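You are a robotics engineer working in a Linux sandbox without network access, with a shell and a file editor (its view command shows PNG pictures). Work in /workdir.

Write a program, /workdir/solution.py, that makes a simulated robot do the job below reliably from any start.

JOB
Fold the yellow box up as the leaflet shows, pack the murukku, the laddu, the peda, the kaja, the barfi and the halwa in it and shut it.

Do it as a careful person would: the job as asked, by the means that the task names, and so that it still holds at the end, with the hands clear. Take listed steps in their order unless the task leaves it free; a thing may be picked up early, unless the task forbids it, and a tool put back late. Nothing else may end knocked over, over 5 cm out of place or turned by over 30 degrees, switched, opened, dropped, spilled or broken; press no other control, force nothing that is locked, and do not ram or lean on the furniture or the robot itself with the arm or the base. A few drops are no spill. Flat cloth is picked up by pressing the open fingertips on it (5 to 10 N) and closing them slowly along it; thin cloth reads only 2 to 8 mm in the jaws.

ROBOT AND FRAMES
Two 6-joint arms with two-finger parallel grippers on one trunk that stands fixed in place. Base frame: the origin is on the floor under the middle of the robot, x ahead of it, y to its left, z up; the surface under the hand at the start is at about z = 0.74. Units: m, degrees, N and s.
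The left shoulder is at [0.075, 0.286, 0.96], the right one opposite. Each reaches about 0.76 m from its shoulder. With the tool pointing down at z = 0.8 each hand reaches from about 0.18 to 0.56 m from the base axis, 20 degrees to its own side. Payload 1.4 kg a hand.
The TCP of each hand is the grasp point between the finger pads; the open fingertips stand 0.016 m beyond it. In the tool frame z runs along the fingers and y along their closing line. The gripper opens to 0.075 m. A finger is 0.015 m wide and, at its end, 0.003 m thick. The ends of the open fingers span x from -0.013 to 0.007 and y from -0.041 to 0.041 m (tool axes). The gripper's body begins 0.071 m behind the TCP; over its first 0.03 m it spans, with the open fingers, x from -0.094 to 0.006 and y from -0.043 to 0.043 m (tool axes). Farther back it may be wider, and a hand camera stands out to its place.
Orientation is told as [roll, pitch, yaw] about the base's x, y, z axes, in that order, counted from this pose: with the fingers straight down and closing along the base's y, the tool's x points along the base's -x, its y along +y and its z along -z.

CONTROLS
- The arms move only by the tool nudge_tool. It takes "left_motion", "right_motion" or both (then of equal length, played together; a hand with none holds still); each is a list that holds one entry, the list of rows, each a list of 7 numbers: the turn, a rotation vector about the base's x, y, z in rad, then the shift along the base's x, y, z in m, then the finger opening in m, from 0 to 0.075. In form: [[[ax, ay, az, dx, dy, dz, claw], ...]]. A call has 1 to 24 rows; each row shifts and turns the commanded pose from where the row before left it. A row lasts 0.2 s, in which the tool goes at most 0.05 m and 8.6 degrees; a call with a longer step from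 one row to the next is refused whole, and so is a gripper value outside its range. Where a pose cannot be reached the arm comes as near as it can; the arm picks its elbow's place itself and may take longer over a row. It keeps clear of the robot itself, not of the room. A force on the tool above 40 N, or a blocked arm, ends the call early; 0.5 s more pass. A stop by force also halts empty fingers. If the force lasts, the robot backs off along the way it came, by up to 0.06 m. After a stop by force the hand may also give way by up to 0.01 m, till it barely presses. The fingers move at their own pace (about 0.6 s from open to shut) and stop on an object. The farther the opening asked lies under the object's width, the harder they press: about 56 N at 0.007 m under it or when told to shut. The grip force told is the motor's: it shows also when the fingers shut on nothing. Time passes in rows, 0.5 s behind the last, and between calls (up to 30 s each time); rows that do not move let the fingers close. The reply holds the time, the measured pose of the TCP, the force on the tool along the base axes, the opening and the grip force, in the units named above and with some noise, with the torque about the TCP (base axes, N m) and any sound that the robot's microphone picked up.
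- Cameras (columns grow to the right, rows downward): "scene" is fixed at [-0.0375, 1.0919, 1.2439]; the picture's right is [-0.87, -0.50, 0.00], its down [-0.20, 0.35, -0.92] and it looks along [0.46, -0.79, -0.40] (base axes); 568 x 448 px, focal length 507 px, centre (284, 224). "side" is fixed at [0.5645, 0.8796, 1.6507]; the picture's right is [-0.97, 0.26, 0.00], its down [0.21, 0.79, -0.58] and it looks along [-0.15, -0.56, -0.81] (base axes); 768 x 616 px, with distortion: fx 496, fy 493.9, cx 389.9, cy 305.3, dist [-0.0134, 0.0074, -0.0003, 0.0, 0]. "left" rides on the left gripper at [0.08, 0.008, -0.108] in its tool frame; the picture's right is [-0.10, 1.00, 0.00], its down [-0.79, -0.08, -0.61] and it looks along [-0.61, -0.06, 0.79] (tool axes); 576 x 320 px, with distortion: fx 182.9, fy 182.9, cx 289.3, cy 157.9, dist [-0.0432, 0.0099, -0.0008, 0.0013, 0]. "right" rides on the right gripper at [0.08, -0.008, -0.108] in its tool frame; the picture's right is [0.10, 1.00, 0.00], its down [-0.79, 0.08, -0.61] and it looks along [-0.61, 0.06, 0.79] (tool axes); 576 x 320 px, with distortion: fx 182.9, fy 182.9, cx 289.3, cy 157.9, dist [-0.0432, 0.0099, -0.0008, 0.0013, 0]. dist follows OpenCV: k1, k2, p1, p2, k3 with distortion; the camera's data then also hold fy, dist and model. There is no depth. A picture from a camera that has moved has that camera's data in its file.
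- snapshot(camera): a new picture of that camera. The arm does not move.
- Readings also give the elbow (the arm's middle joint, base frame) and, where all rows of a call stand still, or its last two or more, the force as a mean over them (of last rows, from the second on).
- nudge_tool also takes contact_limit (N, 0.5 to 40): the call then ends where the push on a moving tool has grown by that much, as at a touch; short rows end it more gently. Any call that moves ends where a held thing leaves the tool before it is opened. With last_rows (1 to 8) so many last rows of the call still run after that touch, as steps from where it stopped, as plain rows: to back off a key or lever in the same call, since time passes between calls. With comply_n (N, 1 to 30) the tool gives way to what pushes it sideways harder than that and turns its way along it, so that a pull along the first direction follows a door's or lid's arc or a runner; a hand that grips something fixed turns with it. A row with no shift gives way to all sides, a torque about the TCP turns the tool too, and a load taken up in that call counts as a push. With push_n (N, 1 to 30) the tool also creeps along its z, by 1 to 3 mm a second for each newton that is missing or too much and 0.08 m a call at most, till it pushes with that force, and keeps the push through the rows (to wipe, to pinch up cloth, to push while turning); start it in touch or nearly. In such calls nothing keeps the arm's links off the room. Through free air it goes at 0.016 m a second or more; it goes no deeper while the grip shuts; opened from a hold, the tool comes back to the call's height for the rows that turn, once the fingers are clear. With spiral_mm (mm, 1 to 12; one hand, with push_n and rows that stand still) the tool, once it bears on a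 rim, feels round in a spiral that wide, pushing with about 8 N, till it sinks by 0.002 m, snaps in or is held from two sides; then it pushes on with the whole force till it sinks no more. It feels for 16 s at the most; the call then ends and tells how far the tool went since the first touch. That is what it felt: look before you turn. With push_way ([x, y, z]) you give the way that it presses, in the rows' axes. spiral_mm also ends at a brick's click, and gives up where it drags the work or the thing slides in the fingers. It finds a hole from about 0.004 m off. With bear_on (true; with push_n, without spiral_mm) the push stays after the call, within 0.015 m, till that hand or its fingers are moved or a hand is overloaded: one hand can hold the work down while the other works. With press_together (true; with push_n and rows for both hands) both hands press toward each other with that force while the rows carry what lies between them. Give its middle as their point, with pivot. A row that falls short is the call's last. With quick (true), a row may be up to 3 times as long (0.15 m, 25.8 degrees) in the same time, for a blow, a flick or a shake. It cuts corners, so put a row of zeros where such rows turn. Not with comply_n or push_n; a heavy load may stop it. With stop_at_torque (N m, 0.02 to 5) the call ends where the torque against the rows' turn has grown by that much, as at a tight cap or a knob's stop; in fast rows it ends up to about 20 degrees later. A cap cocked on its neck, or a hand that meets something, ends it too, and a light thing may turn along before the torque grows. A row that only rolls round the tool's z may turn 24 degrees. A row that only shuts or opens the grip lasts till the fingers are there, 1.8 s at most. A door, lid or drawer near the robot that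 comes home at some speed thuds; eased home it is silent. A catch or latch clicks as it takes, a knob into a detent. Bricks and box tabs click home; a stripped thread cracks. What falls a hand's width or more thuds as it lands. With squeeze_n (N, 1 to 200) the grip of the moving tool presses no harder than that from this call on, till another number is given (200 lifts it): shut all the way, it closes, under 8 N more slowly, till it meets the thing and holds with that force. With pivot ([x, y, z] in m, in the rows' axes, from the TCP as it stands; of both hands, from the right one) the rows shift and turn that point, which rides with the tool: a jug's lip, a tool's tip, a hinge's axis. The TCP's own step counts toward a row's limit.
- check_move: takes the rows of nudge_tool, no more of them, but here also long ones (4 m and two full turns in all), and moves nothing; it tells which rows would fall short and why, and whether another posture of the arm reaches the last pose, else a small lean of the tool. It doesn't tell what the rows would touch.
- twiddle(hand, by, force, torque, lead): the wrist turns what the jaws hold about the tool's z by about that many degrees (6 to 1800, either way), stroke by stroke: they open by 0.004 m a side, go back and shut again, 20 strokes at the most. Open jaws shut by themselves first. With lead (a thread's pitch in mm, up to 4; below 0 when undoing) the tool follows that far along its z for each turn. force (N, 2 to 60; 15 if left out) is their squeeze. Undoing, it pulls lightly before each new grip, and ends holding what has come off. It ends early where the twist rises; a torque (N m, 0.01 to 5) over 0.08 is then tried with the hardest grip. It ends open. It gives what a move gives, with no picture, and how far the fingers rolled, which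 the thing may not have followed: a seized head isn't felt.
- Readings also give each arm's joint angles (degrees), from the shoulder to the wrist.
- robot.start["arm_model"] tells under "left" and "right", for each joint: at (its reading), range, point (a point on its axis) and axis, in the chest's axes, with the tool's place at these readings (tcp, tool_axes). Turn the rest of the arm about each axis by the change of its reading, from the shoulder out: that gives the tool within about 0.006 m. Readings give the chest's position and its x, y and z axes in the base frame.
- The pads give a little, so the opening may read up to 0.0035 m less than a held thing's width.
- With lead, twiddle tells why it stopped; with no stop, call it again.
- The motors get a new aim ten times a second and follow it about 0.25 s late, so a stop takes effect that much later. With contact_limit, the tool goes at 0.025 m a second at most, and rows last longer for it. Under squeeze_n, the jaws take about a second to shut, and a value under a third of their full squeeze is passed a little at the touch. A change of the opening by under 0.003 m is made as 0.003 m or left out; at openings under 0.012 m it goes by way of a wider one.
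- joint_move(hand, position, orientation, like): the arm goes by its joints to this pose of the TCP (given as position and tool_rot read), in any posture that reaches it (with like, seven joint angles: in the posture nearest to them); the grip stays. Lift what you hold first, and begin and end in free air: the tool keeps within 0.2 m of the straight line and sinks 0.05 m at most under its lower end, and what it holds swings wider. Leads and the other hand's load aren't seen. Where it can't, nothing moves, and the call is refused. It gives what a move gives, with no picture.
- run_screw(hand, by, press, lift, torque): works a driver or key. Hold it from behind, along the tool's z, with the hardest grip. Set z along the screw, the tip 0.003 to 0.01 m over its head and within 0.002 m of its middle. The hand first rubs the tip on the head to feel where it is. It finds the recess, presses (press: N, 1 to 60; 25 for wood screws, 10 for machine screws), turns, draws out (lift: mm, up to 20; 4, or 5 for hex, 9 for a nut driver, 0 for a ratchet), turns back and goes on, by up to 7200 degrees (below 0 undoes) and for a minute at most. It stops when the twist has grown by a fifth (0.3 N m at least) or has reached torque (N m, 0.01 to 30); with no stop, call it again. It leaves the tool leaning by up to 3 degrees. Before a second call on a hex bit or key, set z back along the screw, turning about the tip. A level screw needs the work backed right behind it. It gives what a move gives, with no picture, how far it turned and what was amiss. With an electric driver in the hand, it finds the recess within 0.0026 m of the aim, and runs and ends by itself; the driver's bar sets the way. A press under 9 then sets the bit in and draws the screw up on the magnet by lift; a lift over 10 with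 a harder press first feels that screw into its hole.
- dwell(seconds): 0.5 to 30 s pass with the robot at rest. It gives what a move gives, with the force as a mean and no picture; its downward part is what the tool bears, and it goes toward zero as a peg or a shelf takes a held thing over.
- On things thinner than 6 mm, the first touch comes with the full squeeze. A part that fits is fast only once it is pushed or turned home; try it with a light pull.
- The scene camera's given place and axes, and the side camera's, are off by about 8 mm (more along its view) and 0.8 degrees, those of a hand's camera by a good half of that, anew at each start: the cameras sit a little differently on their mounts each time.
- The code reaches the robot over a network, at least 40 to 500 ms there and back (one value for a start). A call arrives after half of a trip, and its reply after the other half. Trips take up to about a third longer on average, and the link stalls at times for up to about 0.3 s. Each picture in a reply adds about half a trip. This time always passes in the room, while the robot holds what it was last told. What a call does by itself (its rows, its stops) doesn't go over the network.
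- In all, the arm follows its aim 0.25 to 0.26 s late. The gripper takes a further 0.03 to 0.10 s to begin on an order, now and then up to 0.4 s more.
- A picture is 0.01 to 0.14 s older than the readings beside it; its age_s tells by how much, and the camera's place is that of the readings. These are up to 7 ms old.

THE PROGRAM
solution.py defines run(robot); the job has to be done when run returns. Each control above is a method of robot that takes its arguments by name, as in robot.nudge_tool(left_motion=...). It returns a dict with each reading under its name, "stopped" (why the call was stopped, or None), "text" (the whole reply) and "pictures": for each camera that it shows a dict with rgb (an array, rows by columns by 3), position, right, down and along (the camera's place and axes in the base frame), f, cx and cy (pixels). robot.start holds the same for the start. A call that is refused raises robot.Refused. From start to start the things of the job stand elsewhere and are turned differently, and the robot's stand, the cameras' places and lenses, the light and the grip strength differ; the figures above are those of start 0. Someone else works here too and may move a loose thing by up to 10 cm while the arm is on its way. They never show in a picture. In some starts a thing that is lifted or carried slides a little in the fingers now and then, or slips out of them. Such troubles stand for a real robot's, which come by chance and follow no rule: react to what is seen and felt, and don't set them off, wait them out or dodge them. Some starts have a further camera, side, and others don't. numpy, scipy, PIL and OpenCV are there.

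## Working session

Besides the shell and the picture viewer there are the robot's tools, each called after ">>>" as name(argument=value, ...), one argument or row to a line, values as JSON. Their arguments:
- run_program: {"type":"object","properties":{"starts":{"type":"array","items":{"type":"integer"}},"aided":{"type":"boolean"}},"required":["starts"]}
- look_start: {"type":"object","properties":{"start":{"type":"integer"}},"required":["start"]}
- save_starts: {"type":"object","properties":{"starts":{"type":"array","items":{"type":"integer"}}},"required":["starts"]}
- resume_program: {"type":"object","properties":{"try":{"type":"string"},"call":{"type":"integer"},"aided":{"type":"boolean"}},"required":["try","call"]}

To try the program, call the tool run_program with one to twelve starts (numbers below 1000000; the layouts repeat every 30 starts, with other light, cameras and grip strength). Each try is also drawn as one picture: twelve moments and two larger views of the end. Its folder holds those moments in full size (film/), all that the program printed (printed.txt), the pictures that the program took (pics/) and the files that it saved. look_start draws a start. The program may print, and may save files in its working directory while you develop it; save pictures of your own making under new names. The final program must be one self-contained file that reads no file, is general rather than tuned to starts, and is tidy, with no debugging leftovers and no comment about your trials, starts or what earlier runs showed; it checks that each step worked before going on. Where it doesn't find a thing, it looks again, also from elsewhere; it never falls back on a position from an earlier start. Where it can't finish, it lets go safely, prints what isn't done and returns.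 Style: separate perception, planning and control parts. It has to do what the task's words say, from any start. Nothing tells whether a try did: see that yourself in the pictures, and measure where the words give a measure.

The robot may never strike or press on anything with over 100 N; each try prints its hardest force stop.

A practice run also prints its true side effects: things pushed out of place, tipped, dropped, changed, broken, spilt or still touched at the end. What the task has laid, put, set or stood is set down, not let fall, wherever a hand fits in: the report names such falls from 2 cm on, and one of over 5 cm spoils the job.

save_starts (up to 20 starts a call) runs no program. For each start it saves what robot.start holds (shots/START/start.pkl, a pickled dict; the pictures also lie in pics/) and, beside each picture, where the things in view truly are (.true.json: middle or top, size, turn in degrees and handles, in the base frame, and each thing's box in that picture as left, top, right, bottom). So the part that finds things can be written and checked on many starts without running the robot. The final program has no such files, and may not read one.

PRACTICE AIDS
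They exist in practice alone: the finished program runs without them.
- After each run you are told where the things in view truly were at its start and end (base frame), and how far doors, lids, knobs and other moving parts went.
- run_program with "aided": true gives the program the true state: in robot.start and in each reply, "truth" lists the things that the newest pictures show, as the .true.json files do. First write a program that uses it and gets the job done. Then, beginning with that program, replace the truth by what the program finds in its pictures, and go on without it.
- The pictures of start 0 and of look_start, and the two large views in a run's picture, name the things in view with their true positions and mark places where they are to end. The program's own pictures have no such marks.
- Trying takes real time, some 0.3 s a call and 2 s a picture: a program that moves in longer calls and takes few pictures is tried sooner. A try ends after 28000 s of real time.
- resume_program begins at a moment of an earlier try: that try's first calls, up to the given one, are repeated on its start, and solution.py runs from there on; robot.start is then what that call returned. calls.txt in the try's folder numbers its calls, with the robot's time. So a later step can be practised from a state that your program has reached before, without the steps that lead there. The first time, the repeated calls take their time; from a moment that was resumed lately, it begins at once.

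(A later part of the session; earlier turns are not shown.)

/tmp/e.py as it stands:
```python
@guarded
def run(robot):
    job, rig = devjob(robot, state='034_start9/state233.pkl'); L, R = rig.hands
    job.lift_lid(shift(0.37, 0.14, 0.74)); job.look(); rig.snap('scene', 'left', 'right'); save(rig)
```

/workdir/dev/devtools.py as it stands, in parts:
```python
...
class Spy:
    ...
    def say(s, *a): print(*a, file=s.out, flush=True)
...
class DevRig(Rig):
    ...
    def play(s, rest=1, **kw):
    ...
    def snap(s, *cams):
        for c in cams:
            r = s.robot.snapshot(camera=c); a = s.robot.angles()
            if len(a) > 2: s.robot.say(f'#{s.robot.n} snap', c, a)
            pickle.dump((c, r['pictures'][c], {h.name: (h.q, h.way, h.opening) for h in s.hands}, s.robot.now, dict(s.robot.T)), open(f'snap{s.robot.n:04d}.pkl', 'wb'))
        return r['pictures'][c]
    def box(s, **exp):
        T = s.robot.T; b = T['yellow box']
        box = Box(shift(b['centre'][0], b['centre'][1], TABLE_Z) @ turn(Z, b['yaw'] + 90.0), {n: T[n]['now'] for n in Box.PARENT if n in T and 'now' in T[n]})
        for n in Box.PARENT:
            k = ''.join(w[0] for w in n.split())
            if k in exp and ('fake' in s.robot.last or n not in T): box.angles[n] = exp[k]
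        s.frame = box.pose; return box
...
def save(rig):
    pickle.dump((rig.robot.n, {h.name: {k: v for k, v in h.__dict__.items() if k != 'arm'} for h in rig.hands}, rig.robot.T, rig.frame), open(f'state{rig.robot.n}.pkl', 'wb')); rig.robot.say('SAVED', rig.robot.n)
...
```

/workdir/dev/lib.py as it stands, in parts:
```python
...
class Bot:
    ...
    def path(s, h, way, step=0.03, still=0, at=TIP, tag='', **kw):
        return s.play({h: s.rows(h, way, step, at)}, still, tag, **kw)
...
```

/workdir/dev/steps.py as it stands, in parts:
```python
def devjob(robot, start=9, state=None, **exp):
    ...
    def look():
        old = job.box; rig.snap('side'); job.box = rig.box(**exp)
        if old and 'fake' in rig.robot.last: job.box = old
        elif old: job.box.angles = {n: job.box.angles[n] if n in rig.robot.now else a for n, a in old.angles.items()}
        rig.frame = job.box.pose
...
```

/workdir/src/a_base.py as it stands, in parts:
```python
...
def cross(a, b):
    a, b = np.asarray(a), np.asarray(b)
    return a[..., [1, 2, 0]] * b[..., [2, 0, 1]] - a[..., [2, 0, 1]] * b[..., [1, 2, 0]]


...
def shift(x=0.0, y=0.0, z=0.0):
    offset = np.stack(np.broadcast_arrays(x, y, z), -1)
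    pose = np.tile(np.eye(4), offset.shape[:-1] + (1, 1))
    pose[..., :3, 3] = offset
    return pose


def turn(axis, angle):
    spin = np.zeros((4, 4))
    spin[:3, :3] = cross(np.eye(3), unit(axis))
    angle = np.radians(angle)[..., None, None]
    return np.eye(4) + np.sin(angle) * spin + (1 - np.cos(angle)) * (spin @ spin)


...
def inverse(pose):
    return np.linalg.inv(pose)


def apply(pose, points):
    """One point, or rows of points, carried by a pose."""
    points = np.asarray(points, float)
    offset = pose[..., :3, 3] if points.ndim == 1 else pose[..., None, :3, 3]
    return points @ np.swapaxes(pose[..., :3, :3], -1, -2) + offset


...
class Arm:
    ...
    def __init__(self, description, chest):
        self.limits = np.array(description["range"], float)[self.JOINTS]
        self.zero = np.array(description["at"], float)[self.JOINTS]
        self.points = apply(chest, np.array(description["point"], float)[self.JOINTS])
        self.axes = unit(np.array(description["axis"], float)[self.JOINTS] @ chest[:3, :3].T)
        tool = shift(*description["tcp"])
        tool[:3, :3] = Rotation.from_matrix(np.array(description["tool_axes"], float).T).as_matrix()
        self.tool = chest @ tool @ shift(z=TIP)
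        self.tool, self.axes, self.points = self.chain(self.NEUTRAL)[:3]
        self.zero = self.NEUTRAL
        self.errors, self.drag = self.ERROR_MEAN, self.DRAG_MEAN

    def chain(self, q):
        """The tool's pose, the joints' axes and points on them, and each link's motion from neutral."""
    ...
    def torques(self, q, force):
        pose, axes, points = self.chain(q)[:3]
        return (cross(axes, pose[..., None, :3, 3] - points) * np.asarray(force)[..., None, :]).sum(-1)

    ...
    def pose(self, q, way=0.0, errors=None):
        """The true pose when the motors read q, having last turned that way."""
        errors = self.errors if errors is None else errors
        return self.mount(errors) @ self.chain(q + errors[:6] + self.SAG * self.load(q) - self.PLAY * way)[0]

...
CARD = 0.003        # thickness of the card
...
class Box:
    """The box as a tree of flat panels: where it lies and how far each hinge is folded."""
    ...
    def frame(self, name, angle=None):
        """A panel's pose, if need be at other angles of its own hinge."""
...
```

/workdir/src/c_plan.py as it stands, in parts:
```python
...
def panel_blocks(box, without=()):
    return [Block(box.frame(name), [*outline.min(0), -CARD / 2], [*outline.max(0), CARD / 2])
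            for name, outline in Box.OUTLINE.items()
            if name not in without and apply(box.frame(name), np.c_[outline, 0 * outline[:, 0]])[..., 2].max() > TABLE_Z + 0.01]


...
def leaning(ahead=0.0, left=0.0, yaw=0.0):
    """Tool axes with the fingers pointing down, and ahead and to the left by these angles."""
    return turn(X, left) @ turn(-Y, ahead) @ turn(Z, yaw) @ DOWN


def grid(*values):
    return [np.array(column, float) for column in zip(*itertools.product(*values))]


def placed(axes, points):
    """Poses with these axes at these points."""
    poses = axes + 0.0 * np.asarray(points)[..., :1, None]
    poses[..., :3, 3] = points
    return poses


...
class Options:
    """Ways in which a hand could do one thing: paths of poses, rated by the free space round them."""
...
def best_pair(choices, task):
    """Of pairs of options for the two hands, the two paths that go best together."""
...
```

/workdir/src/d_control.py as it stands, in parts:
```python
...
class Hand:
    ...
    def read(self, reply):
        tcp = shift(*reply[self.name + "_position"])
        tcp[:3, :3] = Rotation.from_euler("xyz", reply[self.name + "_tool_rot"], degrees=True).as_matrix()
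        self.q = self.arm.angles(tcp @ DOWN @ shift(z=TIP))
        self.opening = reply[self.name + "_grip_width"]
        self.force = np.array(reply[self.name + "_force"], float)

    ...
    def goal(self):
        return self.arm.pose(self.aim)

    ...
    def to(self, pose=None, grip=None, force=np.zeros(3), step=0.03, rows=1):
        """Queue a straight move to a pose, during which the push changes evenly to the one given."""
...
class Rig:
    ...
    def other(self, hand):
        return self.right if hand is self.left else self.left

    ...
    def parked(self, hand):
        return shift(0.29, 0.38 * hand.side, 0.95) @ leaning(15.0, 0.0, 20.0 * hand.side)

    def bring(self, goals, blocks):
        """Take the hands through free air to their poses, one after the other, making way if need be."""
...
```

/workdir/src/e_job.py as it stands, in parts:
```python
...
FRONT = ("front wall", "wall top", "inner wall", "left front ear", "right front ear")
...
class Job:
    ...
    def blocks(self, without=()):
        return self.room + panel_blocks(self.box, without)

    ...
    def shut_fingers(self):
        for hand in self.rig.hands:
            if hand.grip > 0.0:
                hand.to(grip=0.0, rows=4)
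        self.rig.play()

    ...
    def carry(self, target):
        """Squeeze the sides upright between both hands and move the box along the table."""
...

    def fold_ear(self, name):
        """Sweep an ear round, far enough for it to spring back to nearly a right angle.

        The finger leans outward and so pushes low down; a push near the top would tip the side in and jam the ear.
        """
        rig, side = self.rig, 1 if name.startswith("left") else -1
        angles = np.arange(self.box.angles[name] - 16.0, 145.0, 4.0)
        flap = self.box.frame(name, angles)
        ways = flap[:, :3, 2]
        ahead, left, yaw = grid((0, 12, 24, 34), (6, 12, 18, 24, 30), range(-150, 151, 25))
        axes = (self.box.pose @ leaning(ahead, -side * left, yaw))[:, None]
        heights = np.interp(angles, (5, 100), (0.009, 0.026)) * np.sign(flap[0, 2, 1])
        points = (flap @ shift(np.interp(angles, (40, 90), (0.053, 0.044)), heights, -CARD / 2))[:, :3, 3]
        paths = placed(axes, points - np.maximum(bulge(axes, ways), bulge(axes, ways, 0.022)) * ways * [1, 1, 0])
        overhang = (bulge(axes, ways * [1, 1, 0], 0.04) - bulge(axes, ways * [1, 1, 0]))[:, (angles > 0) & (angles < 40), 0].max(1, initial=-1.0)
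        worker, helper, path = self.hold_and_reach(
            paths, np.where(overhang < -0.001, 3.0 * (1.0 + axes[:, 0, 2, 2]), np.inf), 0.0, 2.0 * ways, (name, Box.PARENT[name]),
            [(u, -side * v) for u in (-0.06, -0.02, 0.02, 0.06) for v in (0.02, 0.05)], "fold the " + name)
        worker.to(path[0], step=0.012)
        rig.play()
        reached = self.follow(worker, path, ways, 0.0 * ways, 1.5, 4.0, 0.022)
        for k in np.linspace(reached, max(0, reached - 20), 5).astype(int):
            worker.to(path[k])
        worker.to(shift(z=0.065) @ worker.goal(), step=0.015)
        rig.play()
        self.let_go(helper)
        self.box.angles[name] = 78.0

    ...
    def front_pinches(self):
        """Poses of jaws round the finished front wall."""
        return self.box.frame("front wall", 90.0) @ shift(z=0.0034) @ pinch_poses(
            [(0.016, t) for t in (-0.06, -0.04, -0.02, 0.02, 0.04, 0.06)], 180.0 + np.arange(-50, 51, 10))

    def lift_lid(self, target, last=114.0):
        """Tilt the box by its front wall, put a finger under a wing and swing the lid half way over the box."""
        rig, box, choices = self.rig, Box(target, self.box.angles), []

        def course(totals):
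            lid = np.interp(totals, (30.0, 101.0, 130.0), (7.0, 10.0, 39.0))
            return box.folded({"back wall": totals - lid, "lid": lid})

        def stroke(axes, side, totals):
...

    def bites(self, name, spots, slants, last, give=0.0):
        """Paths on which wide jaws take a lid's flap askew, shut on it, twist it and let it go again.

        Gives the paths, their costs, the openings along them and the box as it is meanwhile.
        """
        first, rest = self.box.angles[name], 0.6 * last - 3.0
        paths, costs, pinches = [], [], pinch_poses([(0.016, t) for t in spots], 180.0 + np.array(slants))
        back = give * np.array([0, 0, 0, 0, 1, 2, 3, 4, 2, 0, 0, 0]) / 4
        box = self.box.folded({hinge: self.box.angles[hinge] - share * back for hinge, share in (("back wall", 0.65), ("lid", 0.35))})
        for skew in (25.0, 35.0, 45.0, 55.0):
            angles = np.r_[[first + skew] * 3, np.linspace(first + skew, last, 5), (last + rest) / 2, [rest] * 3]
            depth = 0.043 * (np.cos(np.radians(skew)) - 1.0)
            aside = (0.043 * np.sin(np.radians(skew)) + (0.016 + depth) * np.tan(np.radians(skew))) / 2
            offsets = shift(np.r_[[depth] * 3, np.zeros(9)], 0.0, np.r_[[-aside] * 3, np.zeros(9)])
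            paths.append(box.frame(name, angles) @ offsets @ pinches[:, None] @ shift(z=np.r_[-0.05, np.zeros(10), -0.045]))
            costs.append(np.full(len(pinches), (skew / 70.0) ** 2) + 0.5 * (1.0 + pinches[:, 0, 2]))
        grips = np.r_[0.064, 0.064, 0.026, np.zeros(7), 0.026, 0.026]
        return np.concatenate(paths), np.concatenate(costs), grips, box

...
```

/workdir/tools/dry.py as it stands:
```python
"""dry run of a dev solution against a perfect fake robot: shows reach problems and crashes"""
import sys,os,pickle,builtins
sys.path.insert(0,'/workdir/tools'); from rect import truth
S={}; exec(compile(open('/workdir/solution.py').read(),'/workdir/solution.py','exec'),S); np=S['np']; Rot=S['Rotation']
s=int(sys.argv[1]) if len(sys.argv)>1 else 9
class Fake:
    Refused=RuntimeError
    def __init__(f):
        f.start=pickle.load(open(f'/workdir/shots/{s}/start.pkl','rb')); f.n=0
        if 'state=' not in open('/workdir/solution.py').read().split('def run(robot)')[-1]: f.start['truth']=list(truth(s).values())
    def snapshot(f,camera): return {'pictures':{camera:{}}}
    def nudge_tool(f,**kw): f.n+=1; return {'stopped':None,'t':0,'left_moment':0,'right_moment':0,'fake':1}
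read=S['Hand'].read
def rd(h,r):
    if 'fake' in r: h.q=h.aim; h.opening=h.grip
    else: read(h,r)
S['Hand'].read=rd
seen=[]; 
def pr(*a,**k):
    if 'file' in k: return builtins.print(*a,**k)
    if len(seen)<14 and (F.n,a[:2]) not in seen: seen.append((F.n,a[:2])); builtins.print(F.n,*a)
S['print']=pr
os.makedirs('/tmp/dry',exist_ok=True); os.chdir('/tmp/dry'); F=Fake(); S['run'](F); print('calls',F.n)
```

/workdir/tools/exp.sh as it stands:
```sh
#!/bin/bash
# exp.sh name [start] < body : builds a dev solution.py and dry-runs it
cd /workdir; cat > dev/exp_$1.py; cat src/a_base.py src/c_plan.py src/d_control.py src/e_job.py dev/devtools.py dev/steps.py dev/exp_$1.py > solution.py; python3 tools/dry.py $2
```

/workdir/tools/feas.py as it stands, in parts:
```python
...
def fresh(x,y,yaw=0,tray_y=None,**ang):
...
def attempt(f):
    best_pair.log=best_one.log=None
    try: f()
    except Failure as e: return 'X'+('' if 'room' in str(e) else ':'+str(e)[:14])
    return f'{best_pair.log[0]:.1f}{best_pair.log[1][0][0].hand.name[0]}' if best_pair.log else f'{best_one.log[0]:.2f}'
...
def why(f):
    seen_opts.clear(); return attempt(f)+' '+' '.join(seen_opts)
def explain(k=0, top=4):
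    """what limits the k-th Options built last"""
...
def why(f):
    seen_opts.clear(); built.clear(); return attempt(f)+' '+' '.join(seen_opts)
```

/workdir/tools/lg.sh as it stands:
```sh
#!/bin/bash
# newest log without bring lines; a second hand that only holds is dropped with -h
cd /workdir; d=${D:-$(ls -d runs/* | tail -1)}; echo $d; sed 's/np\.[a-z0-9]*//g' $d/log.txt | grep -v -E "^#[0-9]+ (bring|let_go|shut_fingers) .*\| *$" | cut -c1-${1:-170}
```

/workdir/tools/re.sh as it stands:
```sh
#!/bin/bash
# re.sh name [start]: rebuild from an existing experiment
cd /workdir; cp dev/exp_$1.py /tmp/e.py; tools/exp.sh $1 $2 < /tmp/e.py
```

```bash
cd /workdir && python3 - <<'E'
s=open('src/a_base.py').read()
s=s.replace("        self.errors, self.drag = self.ERROR_MEAN, self.DRAG_MEAN\n","        self.errors, self.drag = self.ERROR_MEAN, self.DRAG_MEAN\n        self.lever = np.zeros(3)                                # where the hand's push acts, from the fingertips\n")
s=s.replace("cross(axes, pose[..., None, :3, 3] - points)","cross(axes, apply(pose, [self.lever]) - points)")
open('src/a_base.py','w').write(s)
s=open('src/e_job.py').read()
a=s.index("    def lift_lid(self"); b=s.index("    def bites(self")
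new='''    def raise_back(self, target):
        """Tilt the box by its front wall, put a finger under the back wall and crease that by setting the box down again."""
        rig, choices, pinches = self.rig, [], self.front_pinches()
        heel = target @ shift(-0.088)
        course = Box(heel @ turn(-Y, np.array([11.0, 11.0, 5.0, 0.0, 0.0, 0.0])) @ shift(0.088),
                     self.box.angles | {"back wall": np.array([0.0, 0.0, 25.0, 50.0, 70.0, 92.0]), "lid": 0.0})
        held = Box(np.array([self.box.pose, target, heel @ turn(-Y, 17.0) @ shift(0.088)]), self.box.angles | {"back wall": np.array([0.0, 104.0, 0.0])})
        wall = course.frame("back wall")
        pushes = wall[:, :3, 2] * np.array([0.0, 0.0, 4.5, 5.0, 5.5, 8.0])[:, None]
        ahead, left, yaw = grid((0, 8, 16, 24), (42, 50, 58, 66), (-20, 0, 20))
        for hand in rig.hands:
            axes = (target @ leaning(0.0, -hand.side * left) @ turn(-Y, ahead) @ turn(Z, yaw))[:, None]
            paths = placed(axes, apply(wall, [0.054, hand.side * 0.096, -CARD / 2])) @ shift(-0.006, hand.side * 0.01, 0.036)
            paths[:, 0] = paths[:, 0] @ shift(z=-0.07)
            choices.append((Options(hand, paths, (ahead + 66 - left) / 70, self.room + panel_blocks(course, ("back wall", "lid", hand.name + " wing")), 0.0, pushes),
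                            Options(rig.other(hand), held.pose @ inverse(self.box.pose) @ pinches[:, None], 0.5 * (1.0 + pinches[:, 2, 2]),
                                    self.room + panel_blocks(held, FRONT), 0.04)))
        (worker, path), (helper, (pinch, flat, tilted)) = best_pair(choices, "raise the back wall")
        rig.robot.say('PLAN lid', worker.name, round(best_pair.log[0], 2), [(o.numbers[k], round(o.scores[k], 2)) for o, k in best_pair.log[1]], (inverse(target) @ flat)[:3].T.round(2).tolist(), path[1][:3].T.round(3).tolist())  # DEV
        worker.to(grip=0.0, rows=3)
        helper.to(grip=0.04, rows=3)
        rig.play()
        rig.bring({helper: pinch @ shift(z=-0.06), worker: rig.parked(worker)}, self.blocks())
        helper.to(pinch, step=0.012).to(rows=1).to(grip=0.0, rows=6).to(flat, step=0.015).to(tilted, rows=5)
        rig.play(squeeze_n=50.0)
        self.box.pose = held.pose[2]
        rig.bring({worker: path[0]}, self.blocks())
        worker.to(path[1], step=0.012)
        rig.play()
        helper.arm.lever = apply(inverse(flat) @ wall[3], [0.054, worker.side * 0.096, 0.0])
        for k in range(2, 6):
            helper.to(course.pose[k] @ inverse(target) @ flat, force=-pushes[k] - 2.0 * Z, rows=4)
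            worker.to(path[k], force=pushes[k], rows=4)
            rig.play()
        rig.snap('side', 'scene')  # DEV
        helper.to(flat, force=-2.0 * Z, rows=6)
        worker.to(path[4], rows=3).to(path[3], rows=3).to(shift(0.012) @ path[3], rows=2).to(shift(0.012) @ path[3] @ shift(z=-0.07), step=0.015)
        rig.play()
        helper.to(flat, rows=3).to(grip=0.04, rows=3).to(flat @ shift(z=-0.06), step=0.015)
        helper.arm.lever = np.zeros(3)
        rig.play()
        self.box = Box(target, self.box.angles | {"back wall": 52.0})

'''
s=s[:a]+new+s[b:]
open('src/e_job.py','w').write(s)
E
tools/exp.sh 20 <<'E'
@guarded
def run(robot):
    job, rig = devjob(robot, state='034_start9/state233.pkl'); L, R = rig.hands
    job.raise_back(shift(0.37, 0.14, 0.74)); job.look(); rig.snap('scene', 'left', 'right'); save(rig)
E
cut -c1-350 /tmp/dry/log.txt | grep -E "PLAN|SAVED"; cat > /tmp/f.py <<'E'
exec(open('/workdir/tools/feas.py').read())
for x in (.33,.36,.39,.42):
  for y in (.03,.14,.24):
    o=[]
    job,rig=fresh(.44,y); o.append(why(lambda: job.raise_back(shift(x,y,.74))))
    if (x,y)==(.36,.14): explain(2)
    job,rig=fresh(x,y,bw=52,l=0); o.append('w'+attempt(job.crease_wings)); o.append('t'+attempt(job.crease_tuck))
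    print(x,y,o)
E
python3 /tmp/f.py
```

```text
calls 12
PLAN lid right 2.54 [(np.int64(6), np.float64(0.54)), (np.int64(10), np.float64(1.0))] [[0.0, 1.0, -0.0], [1.0, -0.0, 0.0], [0.0, -0.0, -1.0], [-0.08, 0.06, 0.02]] [[-0.94, -0.181, -0.29], [-0.342, 0.498, 0.797], [0.0, 0.848, -0.53], [0.516, 0.071, 0.758]]
SAVED 251
0.33 0.03 ['2.2r l48/0 r41/11 r48/34 l50/37', 'w2.2l', 't2.3l']
0.33 0.14 ['2.2r l45/0 r36/1 r48/34 l82/36', 'w2.2l', 't2.4l']
0.33 0.24 ['2.1r l28/0 r36/0 r48/33 l103/46', 'w1.9l', 't2.3l']
0.36 0.03 ['2.5r l48/0 r41/35 r48/34 l53/43', 'w2.2l', 't2.2l']
   right 36 ['b12[52, 170, 3]@5:10', 'b14[60, 47, 3]@5:11', 'b1[230, 145, 40]@3:24']
   right 39 ['b12[52, 170, 3]@5:10', 'b14[60, 47, 3]@5:11', 'b1[230, 145, 40]@3:18']
   right 42 ['b12[52, 170, 3]@5:10', 'b14[60, 47, 3]@5:11', 'b0[280, 200, 14]@3:13']
   right 27 ['b12[52, 170, 3]@5:9', 'b14[60, 47, 3]@5:10', 'b1[230, 145, 40]@3:14']
0.36 0.14 ['2.5r l40/0 r36/21 r48/34 l86/55', 'w2.2l', 't2.3l']
0.36 0.24 ['2.5r l24/0 r36/10 r48/26 l105/69', 'w1.8l', 't2.2l']
0.39 0.03 ['2.5r l48/0 r41/35 r48/36 l53/43', 'w2.2l', 't1.9r']
0.39 0.14 ['2.5r l33/0 r36/21 r48/32 l90/59', 'w2.2l', 'tX']
0.39 0.24 ['2.5r l19/0 r36/10 r48/19 l108/72', 'wX', 'tX']
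0.42 0.03 ['2.5r l48/0 r41/35 r48/30 l57/43', 'w2.1l', 'tX']
0.42 0.14 ['2.5r l30/0 r36/21 r48/25 l93/62', 'w2.2l', 'tX']
0.42 0.24 ['2.4r l15/0 r36/10 r48/8 l111/75', 'wX', 'tX']
```

```bash
cd /workdir && tools/exp.sh 20 <<'E'
@guarded
def run(robot):
    job, rig = devjob(robot, state='034_start9/state233.pkl'); L, R = rig.hands
    job.raise_back(shift(0.355, 0.14, 0.74)); job.look(); rig.snap('scene', 'left', 'right'); save(rig)
E
```

```text
calls 13
```

>>> resume_program(
  try="034_start9",
  call=233,
  aided=true,
)

```text
start 9: the program ran to its end; ended at 504 s after 19 calls; force stops 0; side effects: none; picture: runs/038_start9/film.png
truly, at the start (base frame, m): yellow box middle [0.363, 0.128, 0.741], turned -82.0 degrees; murukku middle [0.351, -0.092, 0.753], turned -106.0 degrees; yellow box inside top [0.364, 0.128, 0.743], turned -82.0 degrees; laddu middle [0.349, -0.181, 0.761], turned -99.0 degrees; peda middle [0.437, -0.093, 0.753], turned -92.0 degrees; kaja middle [0.435, -0.183, 0.753], turned -85.0 degrees; barfi middle [0.523, -0.095, 0.753], turned -78.0 degrees; halwa middle [0.521, -0.185, 0.754], turned -71.0 degrees; yellow box right front ear middle [0.267, -0.008, 0.741], turned to -0.0 degrees (shut 90.0, open 0.0); yellow box front wall middle [0.251, 0.113, 0.741], turned to -0.0 degrees (shut 90.0, open 0.0); yellow box wall top middle [0.223, 0.109, 0.741], turned to -0.0 degrees (shut 90.0, open 0.0); yellow box inner wall middle [0.195, 0.105, 0.741], turned to -0.0 degrees (shut 90.0, open 0.0); yellow box right side middle [0.379, 0.006, 0.741], turned to 0.0 degrees (shut 90.0, open 0.0); pink tray middle [0.436, -0.138, 0.747], turned -91.0 degrees; dishcloth middle [0.356, -0.447, 0.759],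 its own corners [[0.314, -0.424, 0.741], [0.311, -0.503, 0.747], [0.453, -0.494, 0.742], [0.5, -0.372, 0.741]], 27% lying open; yellow box left front ear middle [0.235, 0.234, 0.741], turned to -0.0 degrees (shut 90.0, open 0.0)
truly, at the end (base frame, m): yellow box middle [0.355, 0.147, 0.742], turned -90.0 degrees; murukku middle [0.351, -0.092, 0.753], turned -106.0 degrees; yellow box inside top [0.357, 0.147, 0.743], turned -90.0 degrees; laddu middle [0.349, -0.182, 0.761], turned -99.0 degrees; peda middle [0.437, -0.093, 0.753], turned -92.0 degrees; kaja middle [0.435, -0.183, 0.753], turned -85.0 degrees; barfi middle [0.523, -0.095, 0.753], turned -78.0 degrees; halwa middle [0.521, -0.185, 0.754], turned -71.0 degrees; yellow box wall top middle [0.271, 0.146, 0.793], turned to 79.1 degrees (shut 90.0, open 0.0); yellow box inner wall middle [0.275, 0.146, 0.769], turned to 100.0 degrees (shut 90.0, open 0.0); yellow box front wall middle [0.268, 0.146, 0.767], turned to 89.5 degrees (shut 90.0, open 0.0); yellow box right back ear middle [0.441, 0.079, 0.767], turned to 85.4 degrees (shut 90.0, open 0.0); yellow box right lid wing middle [0.578, 0.036, 0.742], turned to 0.5 degrees (shut 90.0, open 0.0); yellow box left side middle [0.355, 0.244, 0.767], turned to 88.8 degrees (shut 90.0, open 0.0); yellow box right side middle [0.355, 0.05, 0.767], turned to 89.0 degrees (shut 90.0, open 0.0); pink tray middle [0.436, -0.138, 0.747], turned -91.0 degrees
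truly, parts that move: yellow box right front ear turns from 90 (shut) to 0 (open) degrees: -0 at the start, -0 to -0 on the way, -0 at the end; yellow box front wall turns from 90 (shut) to 0 (open) degrees: -0 at the start, -0 to 90.5 on the way, 89.5 at the end; yellow box wall top turns from 90 (shut) to 0 (open) degrees: -0 at the start, -0 to 82.5 on the way, 79.1 at the end; yellow box inner wall turns from 90 (shut) to 0 (open) degrees: -0 at the start, -0 to 101.3 on the way, 100 at the end; yellow box right side turns from 90 (shut) to 0 (open) degrees: 0 at the start, 0 to 89 on the way, 89 at the end; yellow box left front ear turns from 90 (shut) to 0 (open) degrees: -0 at the start, -0 to -0 on the way, -0 at the end; yellow box right back ear turns from 90 (shut) to 0 (open) degrees: 85.1 at the start, 85 to 107.6 on the way, 85.4 at the end; yellow box left side turns from 90 (shut) to 0 (open) degrees: 89.4 at the start, 88.8 to 89.4 on the way, 88.8 at the end
```

```bash
cd /workdir && tools/lg.sh; tools/mont.py last side scene -c 3 -w 400 -s 0,2,3
```

```text
runs/038_start9
PLAN lid right 2.54 [((10), (0.54)), ((10), (1.0))] [[0.0, 1.0, -0.0], [1.0, -0.0, 0.0], [0.0, -0.0, -1.0], [-0.08, 0.06, 0.02]] [[-1.0, 0.0, -0.0], [0.0, 0.407, 0.914], 
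#234 raise_back l -80,54,81 e 2,1,1 0d F 0,-1,-2 g40 r 20,-48,63 e -0,1,1 0d F -0,1,-2 g0 | 440,130,1 y-3 t0 fw=90 iw=100 lbe=70 ls=89 rbe=85 rs=89 wt=80 
#238 raise_back l -177,61,18 e -2,2,0 1d F 1,-1,-0 g9/50N | 351,142,26 y1 t16 bw=-1.9 
#240 raise_back r 60,-54,20 e 5,-3,4 1d F -4,-1,1 g0 | 351,145,26 y1 t16 bw=-2.3 l=-1.0 
#241 raise_back l -173,61,18 e -3,6,0 2d F -4,0,7 g9/50N r 57,-54,19 e -3,-3,3 2d F 5,1,-5 g0 | 355,150,11 y3 t7 bw=8.8 iw=99 rw=7.0 wt=82 
#242 raise_back l -172,61,18 e -4,8,1 2d F -7,0,7 g9/50N r 47,-55,18 e 6,-5,-9 3d F 8,-0,-6 g0 | 355,150,6 y2 t3 bw=10.3 iw=98 rw=8.2 
#243 raise_back l -172,61,18 e -0,9,0 5d F -0,-0,-0 g9/50N r 31,-56,28 e -2,-3,-15 3d F 2,0,-3 g0 | 361,155,4 y5 t2 bw=-2.6 iw=101 rw=0 wt=80 
#244 raise_back l -172,61,18 e -5,10,1 4d F -8,1,0 g9/50N r 10,-57,32 e 5,-3,-17 3d F 11,0,-3 g0 | 357,154,3 y3 t1 bw=-1.4 rbe=108 wt=79 
#247 raise_back l -172,61,18 e -2,9,1 2d F 1,0,5 g9/51N r 62,-118,47 e -2,2,-3 0d F 3,1,-1 g0 | 355,147,1 y0 t0 rbe=85 
#248 raise_back l -172,61,78 e 1,2,1 1d F -0,0,-2 g40 | iw=100 
#249 snap side | bw=0
SAVED 252
/workdir/runs/038_start9 3
```

View /workdir/view/a.png

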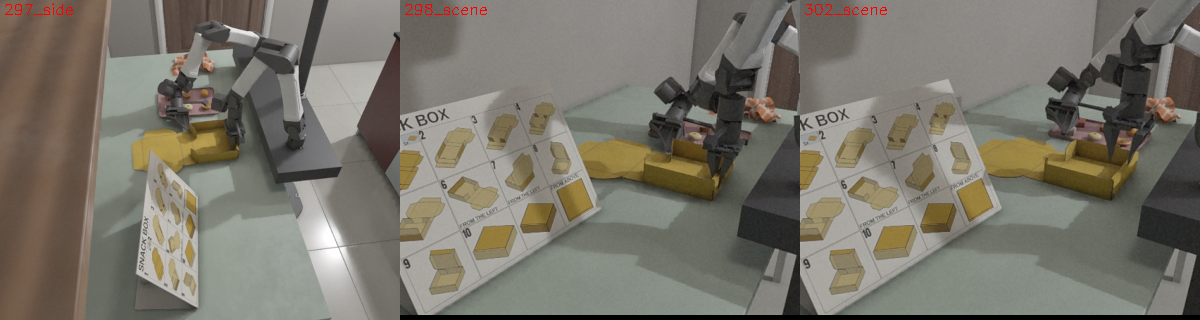

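```bash
cd /workdir
python3 - <<'E'
s=open('src/e_job.py').read()
s=s.replace("np.array([11.0, 11.0, 5.0, 0.0, 0.0, 0.0])","np.array([18.0, 18.0, 12.0, 5.0, 1.0, 0.0])").replace("heel @ turn(-Y, 17.0) @ shift(0.088)]","heel @ turn(-Y, 25.0) @ shift(0.088)]")
s=s.replace("np.array([0.0, 0.0, 25.0, 50.0, 70.0, 92.0])","np.array([0.0, 0.0, 25.0, 50.0, 72.0, 96.0])").replace("[0.0, 0.0, 4.5, 5.0, 5.5, 8.0]","[0.0, 0.0, 4.0, 4.0, 4.0, 5.5]")
s=s.replace("grid((0, 8, 16, 24), (42, 50, 58, 66), (-20, 0, 20))","grid((0, 8, 16, 24), (72, 80, 88), (-20, 0, 20))").replace("(ahead + 66 - left) / 70","(ahead + 88 - left) / 70")
s=s.replace("apply(wall, [0.054, hand.side * 0.096, -CARD / 2])) @ shift(-0.006, hand.side * 0.01, 0.036)","apply(wall, [0.082, hand.side * 0.11, -CARD / 2])) @ shift(-0.006, hand.side * 0.014, 0.055)").replace("paths[:, 0] @ shift(z=-0.07)","paths[:, 0] @ shift(z=-0.095)").replace("path[3] @ shift(z=-0.07)","path[3] @ shift(z=-0.095)")
open('src/e_job.py','w').write(s)
E
tools/re.sh 20; cut -c1-350 /tmp/dry/log.txt | grep -E "PLAN|SAVED"; python3 /tmp/f.py
```

```text
calls 13
PLAN lid right 2.21 [(np.int64(4), np.float64(0.63)), (np.int64(54), np.float64(0.58))] [[0.0, 1.0, -0.0], [1.0, -0.0, 0.0], [0.0, -0.0, -1.0], [-0.08, 0.02, 0.02]] [[-1.0, 0.0, -0.0], [0.0, 0.174, 0.985], [0.0, 0.985, -0.174], [0.517, 0.082, 0.796]]
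SAVED 252
0.33 0.03 ['X l22/0 r41/0 r26/17 l49/0', 'w2.2l', 't2.3l']
0.33 0.14 ['X l12/0 r36/0 r32/17 l54/0', 'w2.2l', 't2.4l']
0.33 0.24 ['X l0/0(j4@0:3) r36/0 r36/18 l58/0', 'w1.9l', 't2.3l']
0.36 0.03 ['2.4r l22/0 r41/35 r29/17 l53/43', 'w2.2l', 't2.2l']
   right 27 ['b12[52, 170, 3]@5:20', 'b14[60, 47, 3]@5:21', 'b1[230, 145, 40]@1:21']
   right 18 ['b1[230, 145, 40]@1:13', 'b12[52, 170, 3]@5:17', 'b14[60, 47, 3]@5:18']
   right 28 ['b12[52, 170, 3]@5:13', 'b14[60, 47, 3]@5:14', 'b1[230, 145, 40]@4:19']
   right 22 ['b12[52, 170, 3]@5:11', 'b1[230, 145, 40]@0:12', 'b14[60, 47, 3]@5:13']
0.36 0.14 ['2.4r l9/0 r36/21 r36/18 l81/50', 'w2.2l', 't2.3l']
0.36 0.24 ['2.4r l0/0(j4@0:-0) r36/10 r36/15 l96/62', 'w1.8l', 't2.2l']
0.39 0.03 ['2.5r l24/0 r41/35 r32/15 l53/43', 'w2.2l', 't1.9r']
0.39 0.14 ['2.6r l9/0 r36/21 r36/21 l88/57', 'w2.2l', 'tX']
0.39 0.24 ['2.5r l0/0(j4@0:-7) r36/10 r36/10 l105/69', 'wX', 'tX']
0.42 0.03 ['2.5r l24/0 r41/35 r33/17 l57/43', 'w2.1l', 'tX']
0.42 0.14 ['2.6r l9/0 r36/21 r36/16 l91/60', 'w2.2l', 'tX']
0.42 0.24 ['1.8r l0/0(j4@0:-2) r36/10 r36/3 l108/72', 'wX', 'tX']
```

```bash
cd /workdir && python3 - <<'E'
s=open('src/e_job.py').read()
s=s.replace("def raise_back(self, target):","def raise_back(self, target, end):")
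s=s.replace("""        helper.to(flat, rows=3).to(grip=0.04, rows=3).to(flat @ shift(z=-0.06), step=0.015)
        helper.arm.lever""","""        helper.to(flat, rows=3).to(end @ inverse(target) @ flat, step=0.015).to(rows=1).to(grip=0.04, rows=3).to(helper.goal() @ shift(z=-0.06), step=0.015)
        helper.arm.lever""").replace("""Box(target, self.box.angles | {"back wall": 52.0})""","""Box(end, self.box.angles | {"back wall": 52.0})""")
open('src/e_job.py','w').write(s)
E
tools/exp.sh 20 <<'E'
@guarded
def run(robot):
    job, rig = devjob(robot, state='034_start9/state233.pkl'); L, R = rig.hands
    job.raise_back(shift(0.39, 0.14, 0.74), shift(0.35, 0.14, 0.74)); job.look(); rig.snap('scene', 'left', 'right'); save(rig)
E
```

```text
calls 12
```

>>> resume_program(
  try="034_start9",
  call=233,
  aided=true,
)

```text
start 9: the program ran to its end; ended at 493 s after 9 calls; force stops 0; side effects: snack box front is still touched; snack box inner is still touched; snack box right dust is still touched; snack plate is still touched; picture: runs/039_start9/film.png
truly, at the start (base frame, m): yellow box middle [0.363, 0.128, 0.741], turned -82.0 degrees; murukku middle [0.351, -0.092, 0.753], turned -106.0 degrees; yellow box inside top [0.364, 0.128, 0.743], turned -82.0 degrees; laddu middle [0.349, -0.181, 0.761], turned -99.0 degrees; peda middle [0.437, -0.093, 0.753], turned -92.0 degrees; kaja middle [0.435, -0.183, 0.753], turned -85.0 degrees; barfi middle [0.523, -0.095, 0.753], turned -78.0 degrees; halwa middle [0.521, -0.185, 0.754], turned -71.0 degrees; yellow box right front ear middle [0.267, -0.008, 0.741], turned to -0.0 degrees (shut 90.0, open 0.0); yellow box front wall middle [0.251, 0.113, 0.741], turned to -0.0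 degrees (shut 90.0, open 0.0); yellow box wall top middle [0.223, 0.109, 0.741], turned to -0.0 degrees (shut 90.0, open 0.0); yellow box inner wall middle [0.195, 0.105, 0.741], turned to -0.0 degrees (shut 90.0, open 0.0); yellow box right side middle [0.379, 0.006, 0.741], turned to 0.0 degrees (shut 90.0, open 0.0); pink tray middle [0.436, -0.138, 0.747], turned -91.0 degrees; dishcloth middle [0.356, -0.447, 0.759], its own corners [[0.314, -0.424, 0.741], [0.311, -0.503, 0.747], [0.453, -0.494, 0.742], [0.5, -0.372, 0.741]], 27% lying open; yellow box left front ear middle [0.235, 0.234, 0.741], turned to -0.0 degrees (shut 90.0, open 0.0)
truly, at the end (base frame, m): yellow box middle [0.382, 0.137, 0.751], turned -92.0 degrees; murukku middle [0.35, -0.093, 0.753], turned -107.0 degrees; yellow box inside top [0.384, 0.137, 0.753], turned -92.0 degrees; laddu middle [0.347, -0.183, 0.761], turned -100.0 degrees; peda middle [0.436, -0.096, 0.753], turned -93.0 degrees; kaja middle [0.433, -0.186, 0.753], turned -86.0 degrees; barfi middle [0.522, -0.098, 0.753], turned -79.0 degrees; halwa middle [0.519, -0.188, 0.754], turned -72.0 degrees; yellow box inner wall middle [0.3, 0.14, 0.772], turned to 99.7 degrees (shut 90.0, open 0.0); yellow box front wall middle [0.294, 0.14, 0.77], turned to 90.5 degrees (shut 90.0, open 0.0); yellow box wall top middle [0.296, 0.141, 0.796], turned to 80.8 degrees (shut 90.0, open 0.0); yellow box right back ear middle [0.464, 0.068, 0.786], turned to 85.0 degrees (shut 90.0, open 0.0); yellow box right lid wing middle [0.561, 0.025, 0.847], turned to 24.1 degrees (shut 90.0, open 0.0); yellow box left side middle [0.383, 0.235, 0.773], turned to 88.6 degrees (shut 90.0, open 0.0); yellow box back wall middle [0.493, 0.135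, 0.765], turned to 12.3 degrees (shut 90.0, open 0.0); yellow box lid middle [0.568, 0.135, 0.836], turned to 34.7 degrees (shut 90.0, open 0.0)
truly, parts that move: yellow box right front ear turns from 90 (shut) to 0 (open) degrees: -0 at the start, -0 to -0 on the way, -0 at the end; yellow box front wall turns from 90 (shut) to 0 (open) degrees: -0 at the start, -0 to 90.5 on the way, 90.5 at the end; yellow box wall top turns from 90 (shut) to 0 (open) degrees: -0 at the start, -0 to 81.9 on the way, 80.8 at the end; yellow box inner wall turns from 90 (shut) to 0 (open) degrees: -0 at the start, -0 to 100.2 on the way, 99.7 at the end; yellow box right side turns from 90 (shut) to 0 (open) degrees: 0 at the start, 0 to 89 on the way, 89 at the end; yellow box left front ear turns from 90 (shut) to 0 (open) degrees: -0 at the start, -0 to -0 on the way, -0 at the end; yellow box right back ear turns from 90 (shut) to 0 (open) degrees: 85.1 at the start, 85 to 85.1 on the way, 85 at the end; yellow box left side turns from 90 (shut) to 0 (open) degrees: 89.4 at the start, 88.6 to 89.4 on the way, 88.6 at the end
FAIL stopped in row 5 (left hand): the arm was blocked; the commanded pose is now the measured one
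```

```bash
cd /workdir && tools/lg.sh; tools/mont.py last side scene -c 3 -w 400 -s 0,2,3
```

```text
runs/039_start9
PLAN lid right 2.65 [((4), (0.65)), ((10), (1.0))] [[0.0, 1.0, -0.0], [1.0, -0.0, 0.0], [0.0, -0.0, -1.0], [-0.08, 0.06, 0.02]] [[-1.0, 0.0, -0.0], [0.0, 0.174, 0.985], [
#234 raise_back l -80,54,81 e 2,1,1 0d F 0,-1,-2 g40 r 20,-48,63 e -0,1,1 0d F -0,1,-2 g0 | 440,130,1 y-3 t0 fw=90 iw=100 lbe=70 ls=89 rbe=85 rs=89 wt=80 
#237 raise_back l -145,63,18 e -2,2,1 1d F 1,-0,-0 g9/50N | 382,143,39 y1 t24 bw=-2.0 
#238 bring r 119,-136,73 e -1,1,-5 1d F -3,-1,2 g0 | 383,143,40 y1 t25 
#239 raise_back r 115,-42,56 e 2,0,2 1d F -4,-2,2 g0 | l=-0.8 
#240 raise_back l -140,63,18 e -1,3,-0 1d F -4,0,8 g9/50N r 107,-43,63 e -4,-4,-5 2d F 6,2,-6 g0 | 387,143,23 y0 t15 bw=10.5 iw=99 l=10.7 rw=11.1 wt=82 
#241 raise_back l -138,63,18 e -3,4,0 2d F -8,2,6 g10/50N r 93,-43,60 e 8,-8,-22 5d F 9,1,-7 g0 | 387,142,14 y-1 t9 bw=11.5 l=21.9 rw=21.0 Traceback (most recent call last):
  File "/workdir/tools/mont.py", line 8, in <module>
    fs=eval(f'fs[{a.s}]') if ':' in a.s else [fs[int(i)] for i in a.s.split(',')]
                                              ~~^^^^^^^^
IndexError: list index out of range
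```

View /workdir/view/a.png

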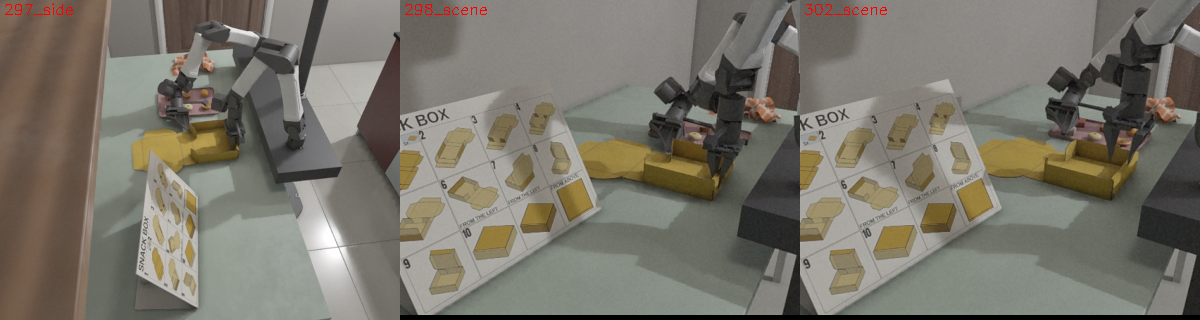

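```bash
cd /workdir; sed -i 's/^fs=eval/os.path.exists("\/workdir\/view\/"+a.o+".png") and os.remove("\/workdir\/view\/"+a.o+".png")\nfs=eval/' tools/mont.py; D=runs/030_start9 tools/lg.sh 150 | awk '/PLAN fold the right back/{p=1} p' | head -32
```

```text
PLAN fold the right back ear right 2.87 [((82), (0.87)), ((199), (1.0))] gap [83. 68. 50. 41. 43. 39. 34. 28. 29.] hold [[0.0, 0.0, -1.0], [0.06, 0.05
#113 hold_and_reach l 60,50,0 e -1,1,3 1d F 0,-0,16 g0 | 362,135,0 y2 t0 
#114 fold_ear r 127,-128,9 e -4,-5,-8 1d F -1,1,1 g0 |  
#115 7/43 t1.5 r 136,-105,10 e 3,6,2 1d F -3,-3,1 g0 | rbe=6.1 
#116 15/43 t0.5 r 132,-75,17 e 1,-4,-3 1d F -3,-3,-1 g0 | rbe=28 
#117 21/43 t1.0 r 120,-62,22 e 2,-6,-7 1d F 5,2,-0 g0 | rbe=53 rs=89 
#118 27/43 t1.8 r 105,-55,27 e -4,-4,-6 1d F 4,2,-2 g0 | rbe=92 
#119 35/43 t1.8 r 81,-51,30 e -5,-7,-7 2d F 4,2,1 g0 | rbe=126 
#120 43/43 t0.9 r 58,-57,29 e 12,-7,-1 2d F 5,2,-1 g0 | rbe=133 rs=82 
#121 43/43 t2.0 r 58,-57,29 e 12,-6,-0 2d F 4,2,2 g0 | rbe=134 
#122 43/43 t3.2 r 58,-57,29 e 9,-8,-2 2d F 4,1,3 g0 | rbe=144 
#123 43/43 t4.0 r 58,-57,29 e 8,-9,-2 2d F 4,1,5 g0 | rbe=148 
#124 43/43 t4.0 r 58,-57,29 e 8,-9,-2 2d F 4,2,6 g0 |  
#125 fold_ear r 122,-64,86 e 0,3,2 1d F -1,0,-1 g0 | rbe=85 rs=81 
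#126 let_go l 60,50,60 e 3,-2,0 0d F -1,-1,-1 g0 | 362,135,1 y2 t0 
PLAN fold the left back ear left 2.92 [((20), (0.93)), ((189), (0.98))] gap [98. 80. 62. 52. 36. 30. 30. 34. 32.] hold [[0.0, -0.0, -1.0], [0.02, -0.0
#130 hold_and_reach r 20,-50,0 e -3,-2,3 1d F -1,-2,17 g0 | 362,135,0 y2 t0 
#131 fold_ear l 126,129,9 e -0,-0,1 0d F 0,-0,1 g0 |  
#132 6/43 t1.5 l 135,108,10 e 1,-4,3 1d F -3,0,0 g0 | lbe=0.9 
#133 13/43 t1.0 l 135,83,15 e -2,1,-1 1d F 0,0,-2 g0 | lbe=24.7 
#134 19/43 t1.0 l 124,65,20 e -2,3,-3 1d F 4,1,-2 g0 | lbe=48 
#135 26/43 t1.0 l 102,54,25 e -2,4,-2 1d F 4,1,-1 g0 | lbe=78 ls=83 
#136 35/43 t1.0 l 79,52,29 e -1,6,-1 1d F 4,-0,-0 g0 | lbe=110 ls=82 
#137 43/43 t1.0 l 55,61,29 e 0,2,-0 1d F 3,-1,-1 g0 | lbe=136 
#138 fold_ear l 111,57,88 e 0,-3,1 1d F -0,0,-2 g0 | lbe=70 ls=78 
#139 let_go r 20,-50,60 e 0,2,0 1d F -0,-1,-2 g0 | 362,135,1 y2 t0 
#143 slide l 79,42,4 e 0,2,-2 1d F -5,0,5 g0 r 36,-56,4 e -7,-2,-2 2d F -5,-3,7 g0 | 441,133,0 y0 t0 
#144 slide l 79,42,74 e 1,-1,2 1d F -0,0,-1 g0 r 36,-56,74 e -2,4,1 1d F 0,0,-2 g0 | 441,133,1 y0 t0 
SAVED 145
PLAN fold the right front ear right 2.79 [((82), (0.79)), ((196), (1.0))] gap [129. 115.  94.  75.  62.  57.  51.  49.  47.] hold [[0.0, 0.0, -1.0], [
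```

```bash
cd /workdir && python3 - <<'E'
o=open('runs/036_start9/solution.py').read()
old=o[o.index("    def lift_lid(self"):o.index("    def bites(self")]
s=open('src/e_job.py').read()
a=s.index("    def raise_back(self"); b=s.index("    def bites(self")
old=old.replace("0.095 * lid[:, :3, 0]","0.085 * lid[:, :3, 0]").replace("22.0","23.0")
s=s[:a]+old+s[b:]
s=s.replace("def fold_ear(self, name):","def fold_ear(self, name, last=145.0):").replace("- 16.0, 145.0, 4.0)","- 16.0, last, 4.0)")
open('src/e_job.py','w').write(s)
E
tools/exp.sh 20 <<'E'
@guarded
def run(robot):
    job, rig = devjob(robot, state='034_start9/state233.pkl'); L, R = rig.hands
    job.shut_fingers(); job.carry(shift(0.37, 0.14, 0.74)); job.look()
    for n in ('right back ear', 'left back ear'): job.fold_ear(n, 162.0); job.look()
    save(rig)
    job.lift_lid(shift(0.355, 0.14, 0.74)); job.look(); rig.snap('scene', 'left', 'right'); save(rig)
E
```

```text
calls 38
```

>>> resume_program(
  try="034_start9",
  call=233,
  aided=true,
)

```text
start 9: the program ran to its end; ended at 578 s after 53 calls; force stops 0; side effects: none; picture: runs/040_start9/film.png
truly, at the start (base frame, m): yellow box middle [0.363, 0.128, 0.741], turned -82.0 degrees; murukku middle [0.351, -0.092, 0.753], turned -106.0 degrees; yellow box inside top [0.364, 0.128, 0.743], turned -82.0 degrees; laddu middle [0.349, -0.181, 0.761], turned -99.0 degrees; peda middle [0.437, -0.093, 0.753], turned -92.0 degrees; kaja middle [0.435, -0.183, 0.753], turned -85.0 degrees; barfi middle [0.523, -0.095, 0.753], turned -78.0 degrees; halwa middle [0.521, -0.185, 0.754], turned -71.0 degrees; yellow box right front ear middle [0.267, -0.008, 0.741], turned to -0.0 degrees (shut 90.0, open 0.0);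 yellow box front wall middle [0.251, 0.113, 0.741], turned to -0.0 degrees (shut 90.0, open 0.0); yellow box wall top middle [0.223, 0.109, 0.741], turned to -0.0 degrees (shut 90.0, open 0.0); yellow box inner wall middle [0.195, 0.105, 0.741], turned to -0.0 degrees (shut 90.0, open 0.0); yellow box right side middle [0.379, 0.006, 0.741], turned to 0.0 degrees (shut 90.0, open 0.0); pink tray middle [0.436, -0.138, 0.747], turned -91.0 degrees; dishcloth middle [0.356, -0.447, 0.759], its own corners [[0.314, -0.424, 0.741], [0.311, -0.503, 0.747], [0.453, -0.494, 0.742], [0.5, -0.372, 0.741]], 27% lying open; yellow box left front ear middle [0.235, 0.234, 0.741], turned to -0.0 degrees (shut 90.0, open 0.0)
truly, at the end (base frame, m): yellow box middle [0.356, 0.144, 0.741], turned -89.0 degrees; murukku middle [0.351, -0.092, 0.753], turned -106.0 degrees; yellow box inside top [0.358, 0.144, 0.743], turned -89.0 degrees; laddu middle [0.349, -0.181, 0.761], turned -99.0 degrees; peda middle [0.437, -0.093, 0.753], turned -92.0 degrees; kaja middle [0.435, -0.183, 0.753], turned -85.0 degrees; barfi middle [0.523, -0.095, 0.753], turned -78.0 degrees; halwa middle [0.521, -0.185, 0.754], turned -71.0 degrees; yellow box wall top middle [0.272, 0.143, 0.793], turned to 79.9 degrees (shut 90.0, open 0.0); yellow box inner wall middle [0.276, 0.143, 0.769], turned to 99.1 degrees (shut 90.0, open 0.0); yellow box front wall middle [0.269, 0.143, 0.767], turned to 89.5 degrees (shut 90.0, open 0.0); yellow box right lid wing middle [0.552, 0.035, 0.824], turned to 1.5 degrees (shut 90.0, open 0.0); yellow box right side middle [0.357, 0.048, 0.767], turned to 91.5 degrees (shut 90.0, open 0.0); yellow box left side middle [0.355, 0.24, 0.767], turned to 90.9 degrees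 (shut 90.0, open 0.0); yellow box right back ear middle [0.437, 0.077, 0.766], turned to 96.6 degrees (shut 90.0, open 0.0); pink tray middle [0.436, -0.138, 0.747], turned -91.0 degrees
truly, parts that move: yellow box right front ear turns from 90 (shut) to 0 (open) degrees: -0 at the start, -0 to -0 on the way, -0 at the end; yellow box front wall turns from 90 (shut) to 0 (open) degrees: -0 at the start, -0 to 90.5 on the way, 89.5 at the end; yellow box wall top turns from 90 (shut) to 0 (open) degrees: -0 at the start, -0 to 81.3 on the way, 79.9 at the end; yellow box inner wall turns from 90 (shut) to 0 (open) degrees: -0 at the start, -0 to 100.2 on the way, 99.1 at the end; yellow box right side turns from 90 (shut) to 0 (open) degrees: 0 at the start, 0 to 91.5 on the way, 91.5 at the end; yellow box left front ear turns from 90 (shut) to 0 (open) degrees: -0 at the start, -0 to -0 on the way, -0 at the end; yellow box right back ear turns from 90 (shut) to 0 (open) degrees: 85.1 at the start, 85 to 165.4 on the way, 96.6 at the end; yellow box left side turns from 90 (shut) to 0 (open) degrees: 89.4 at the start, 89.4 to 91.5 on the way, 90.9 at the end
```

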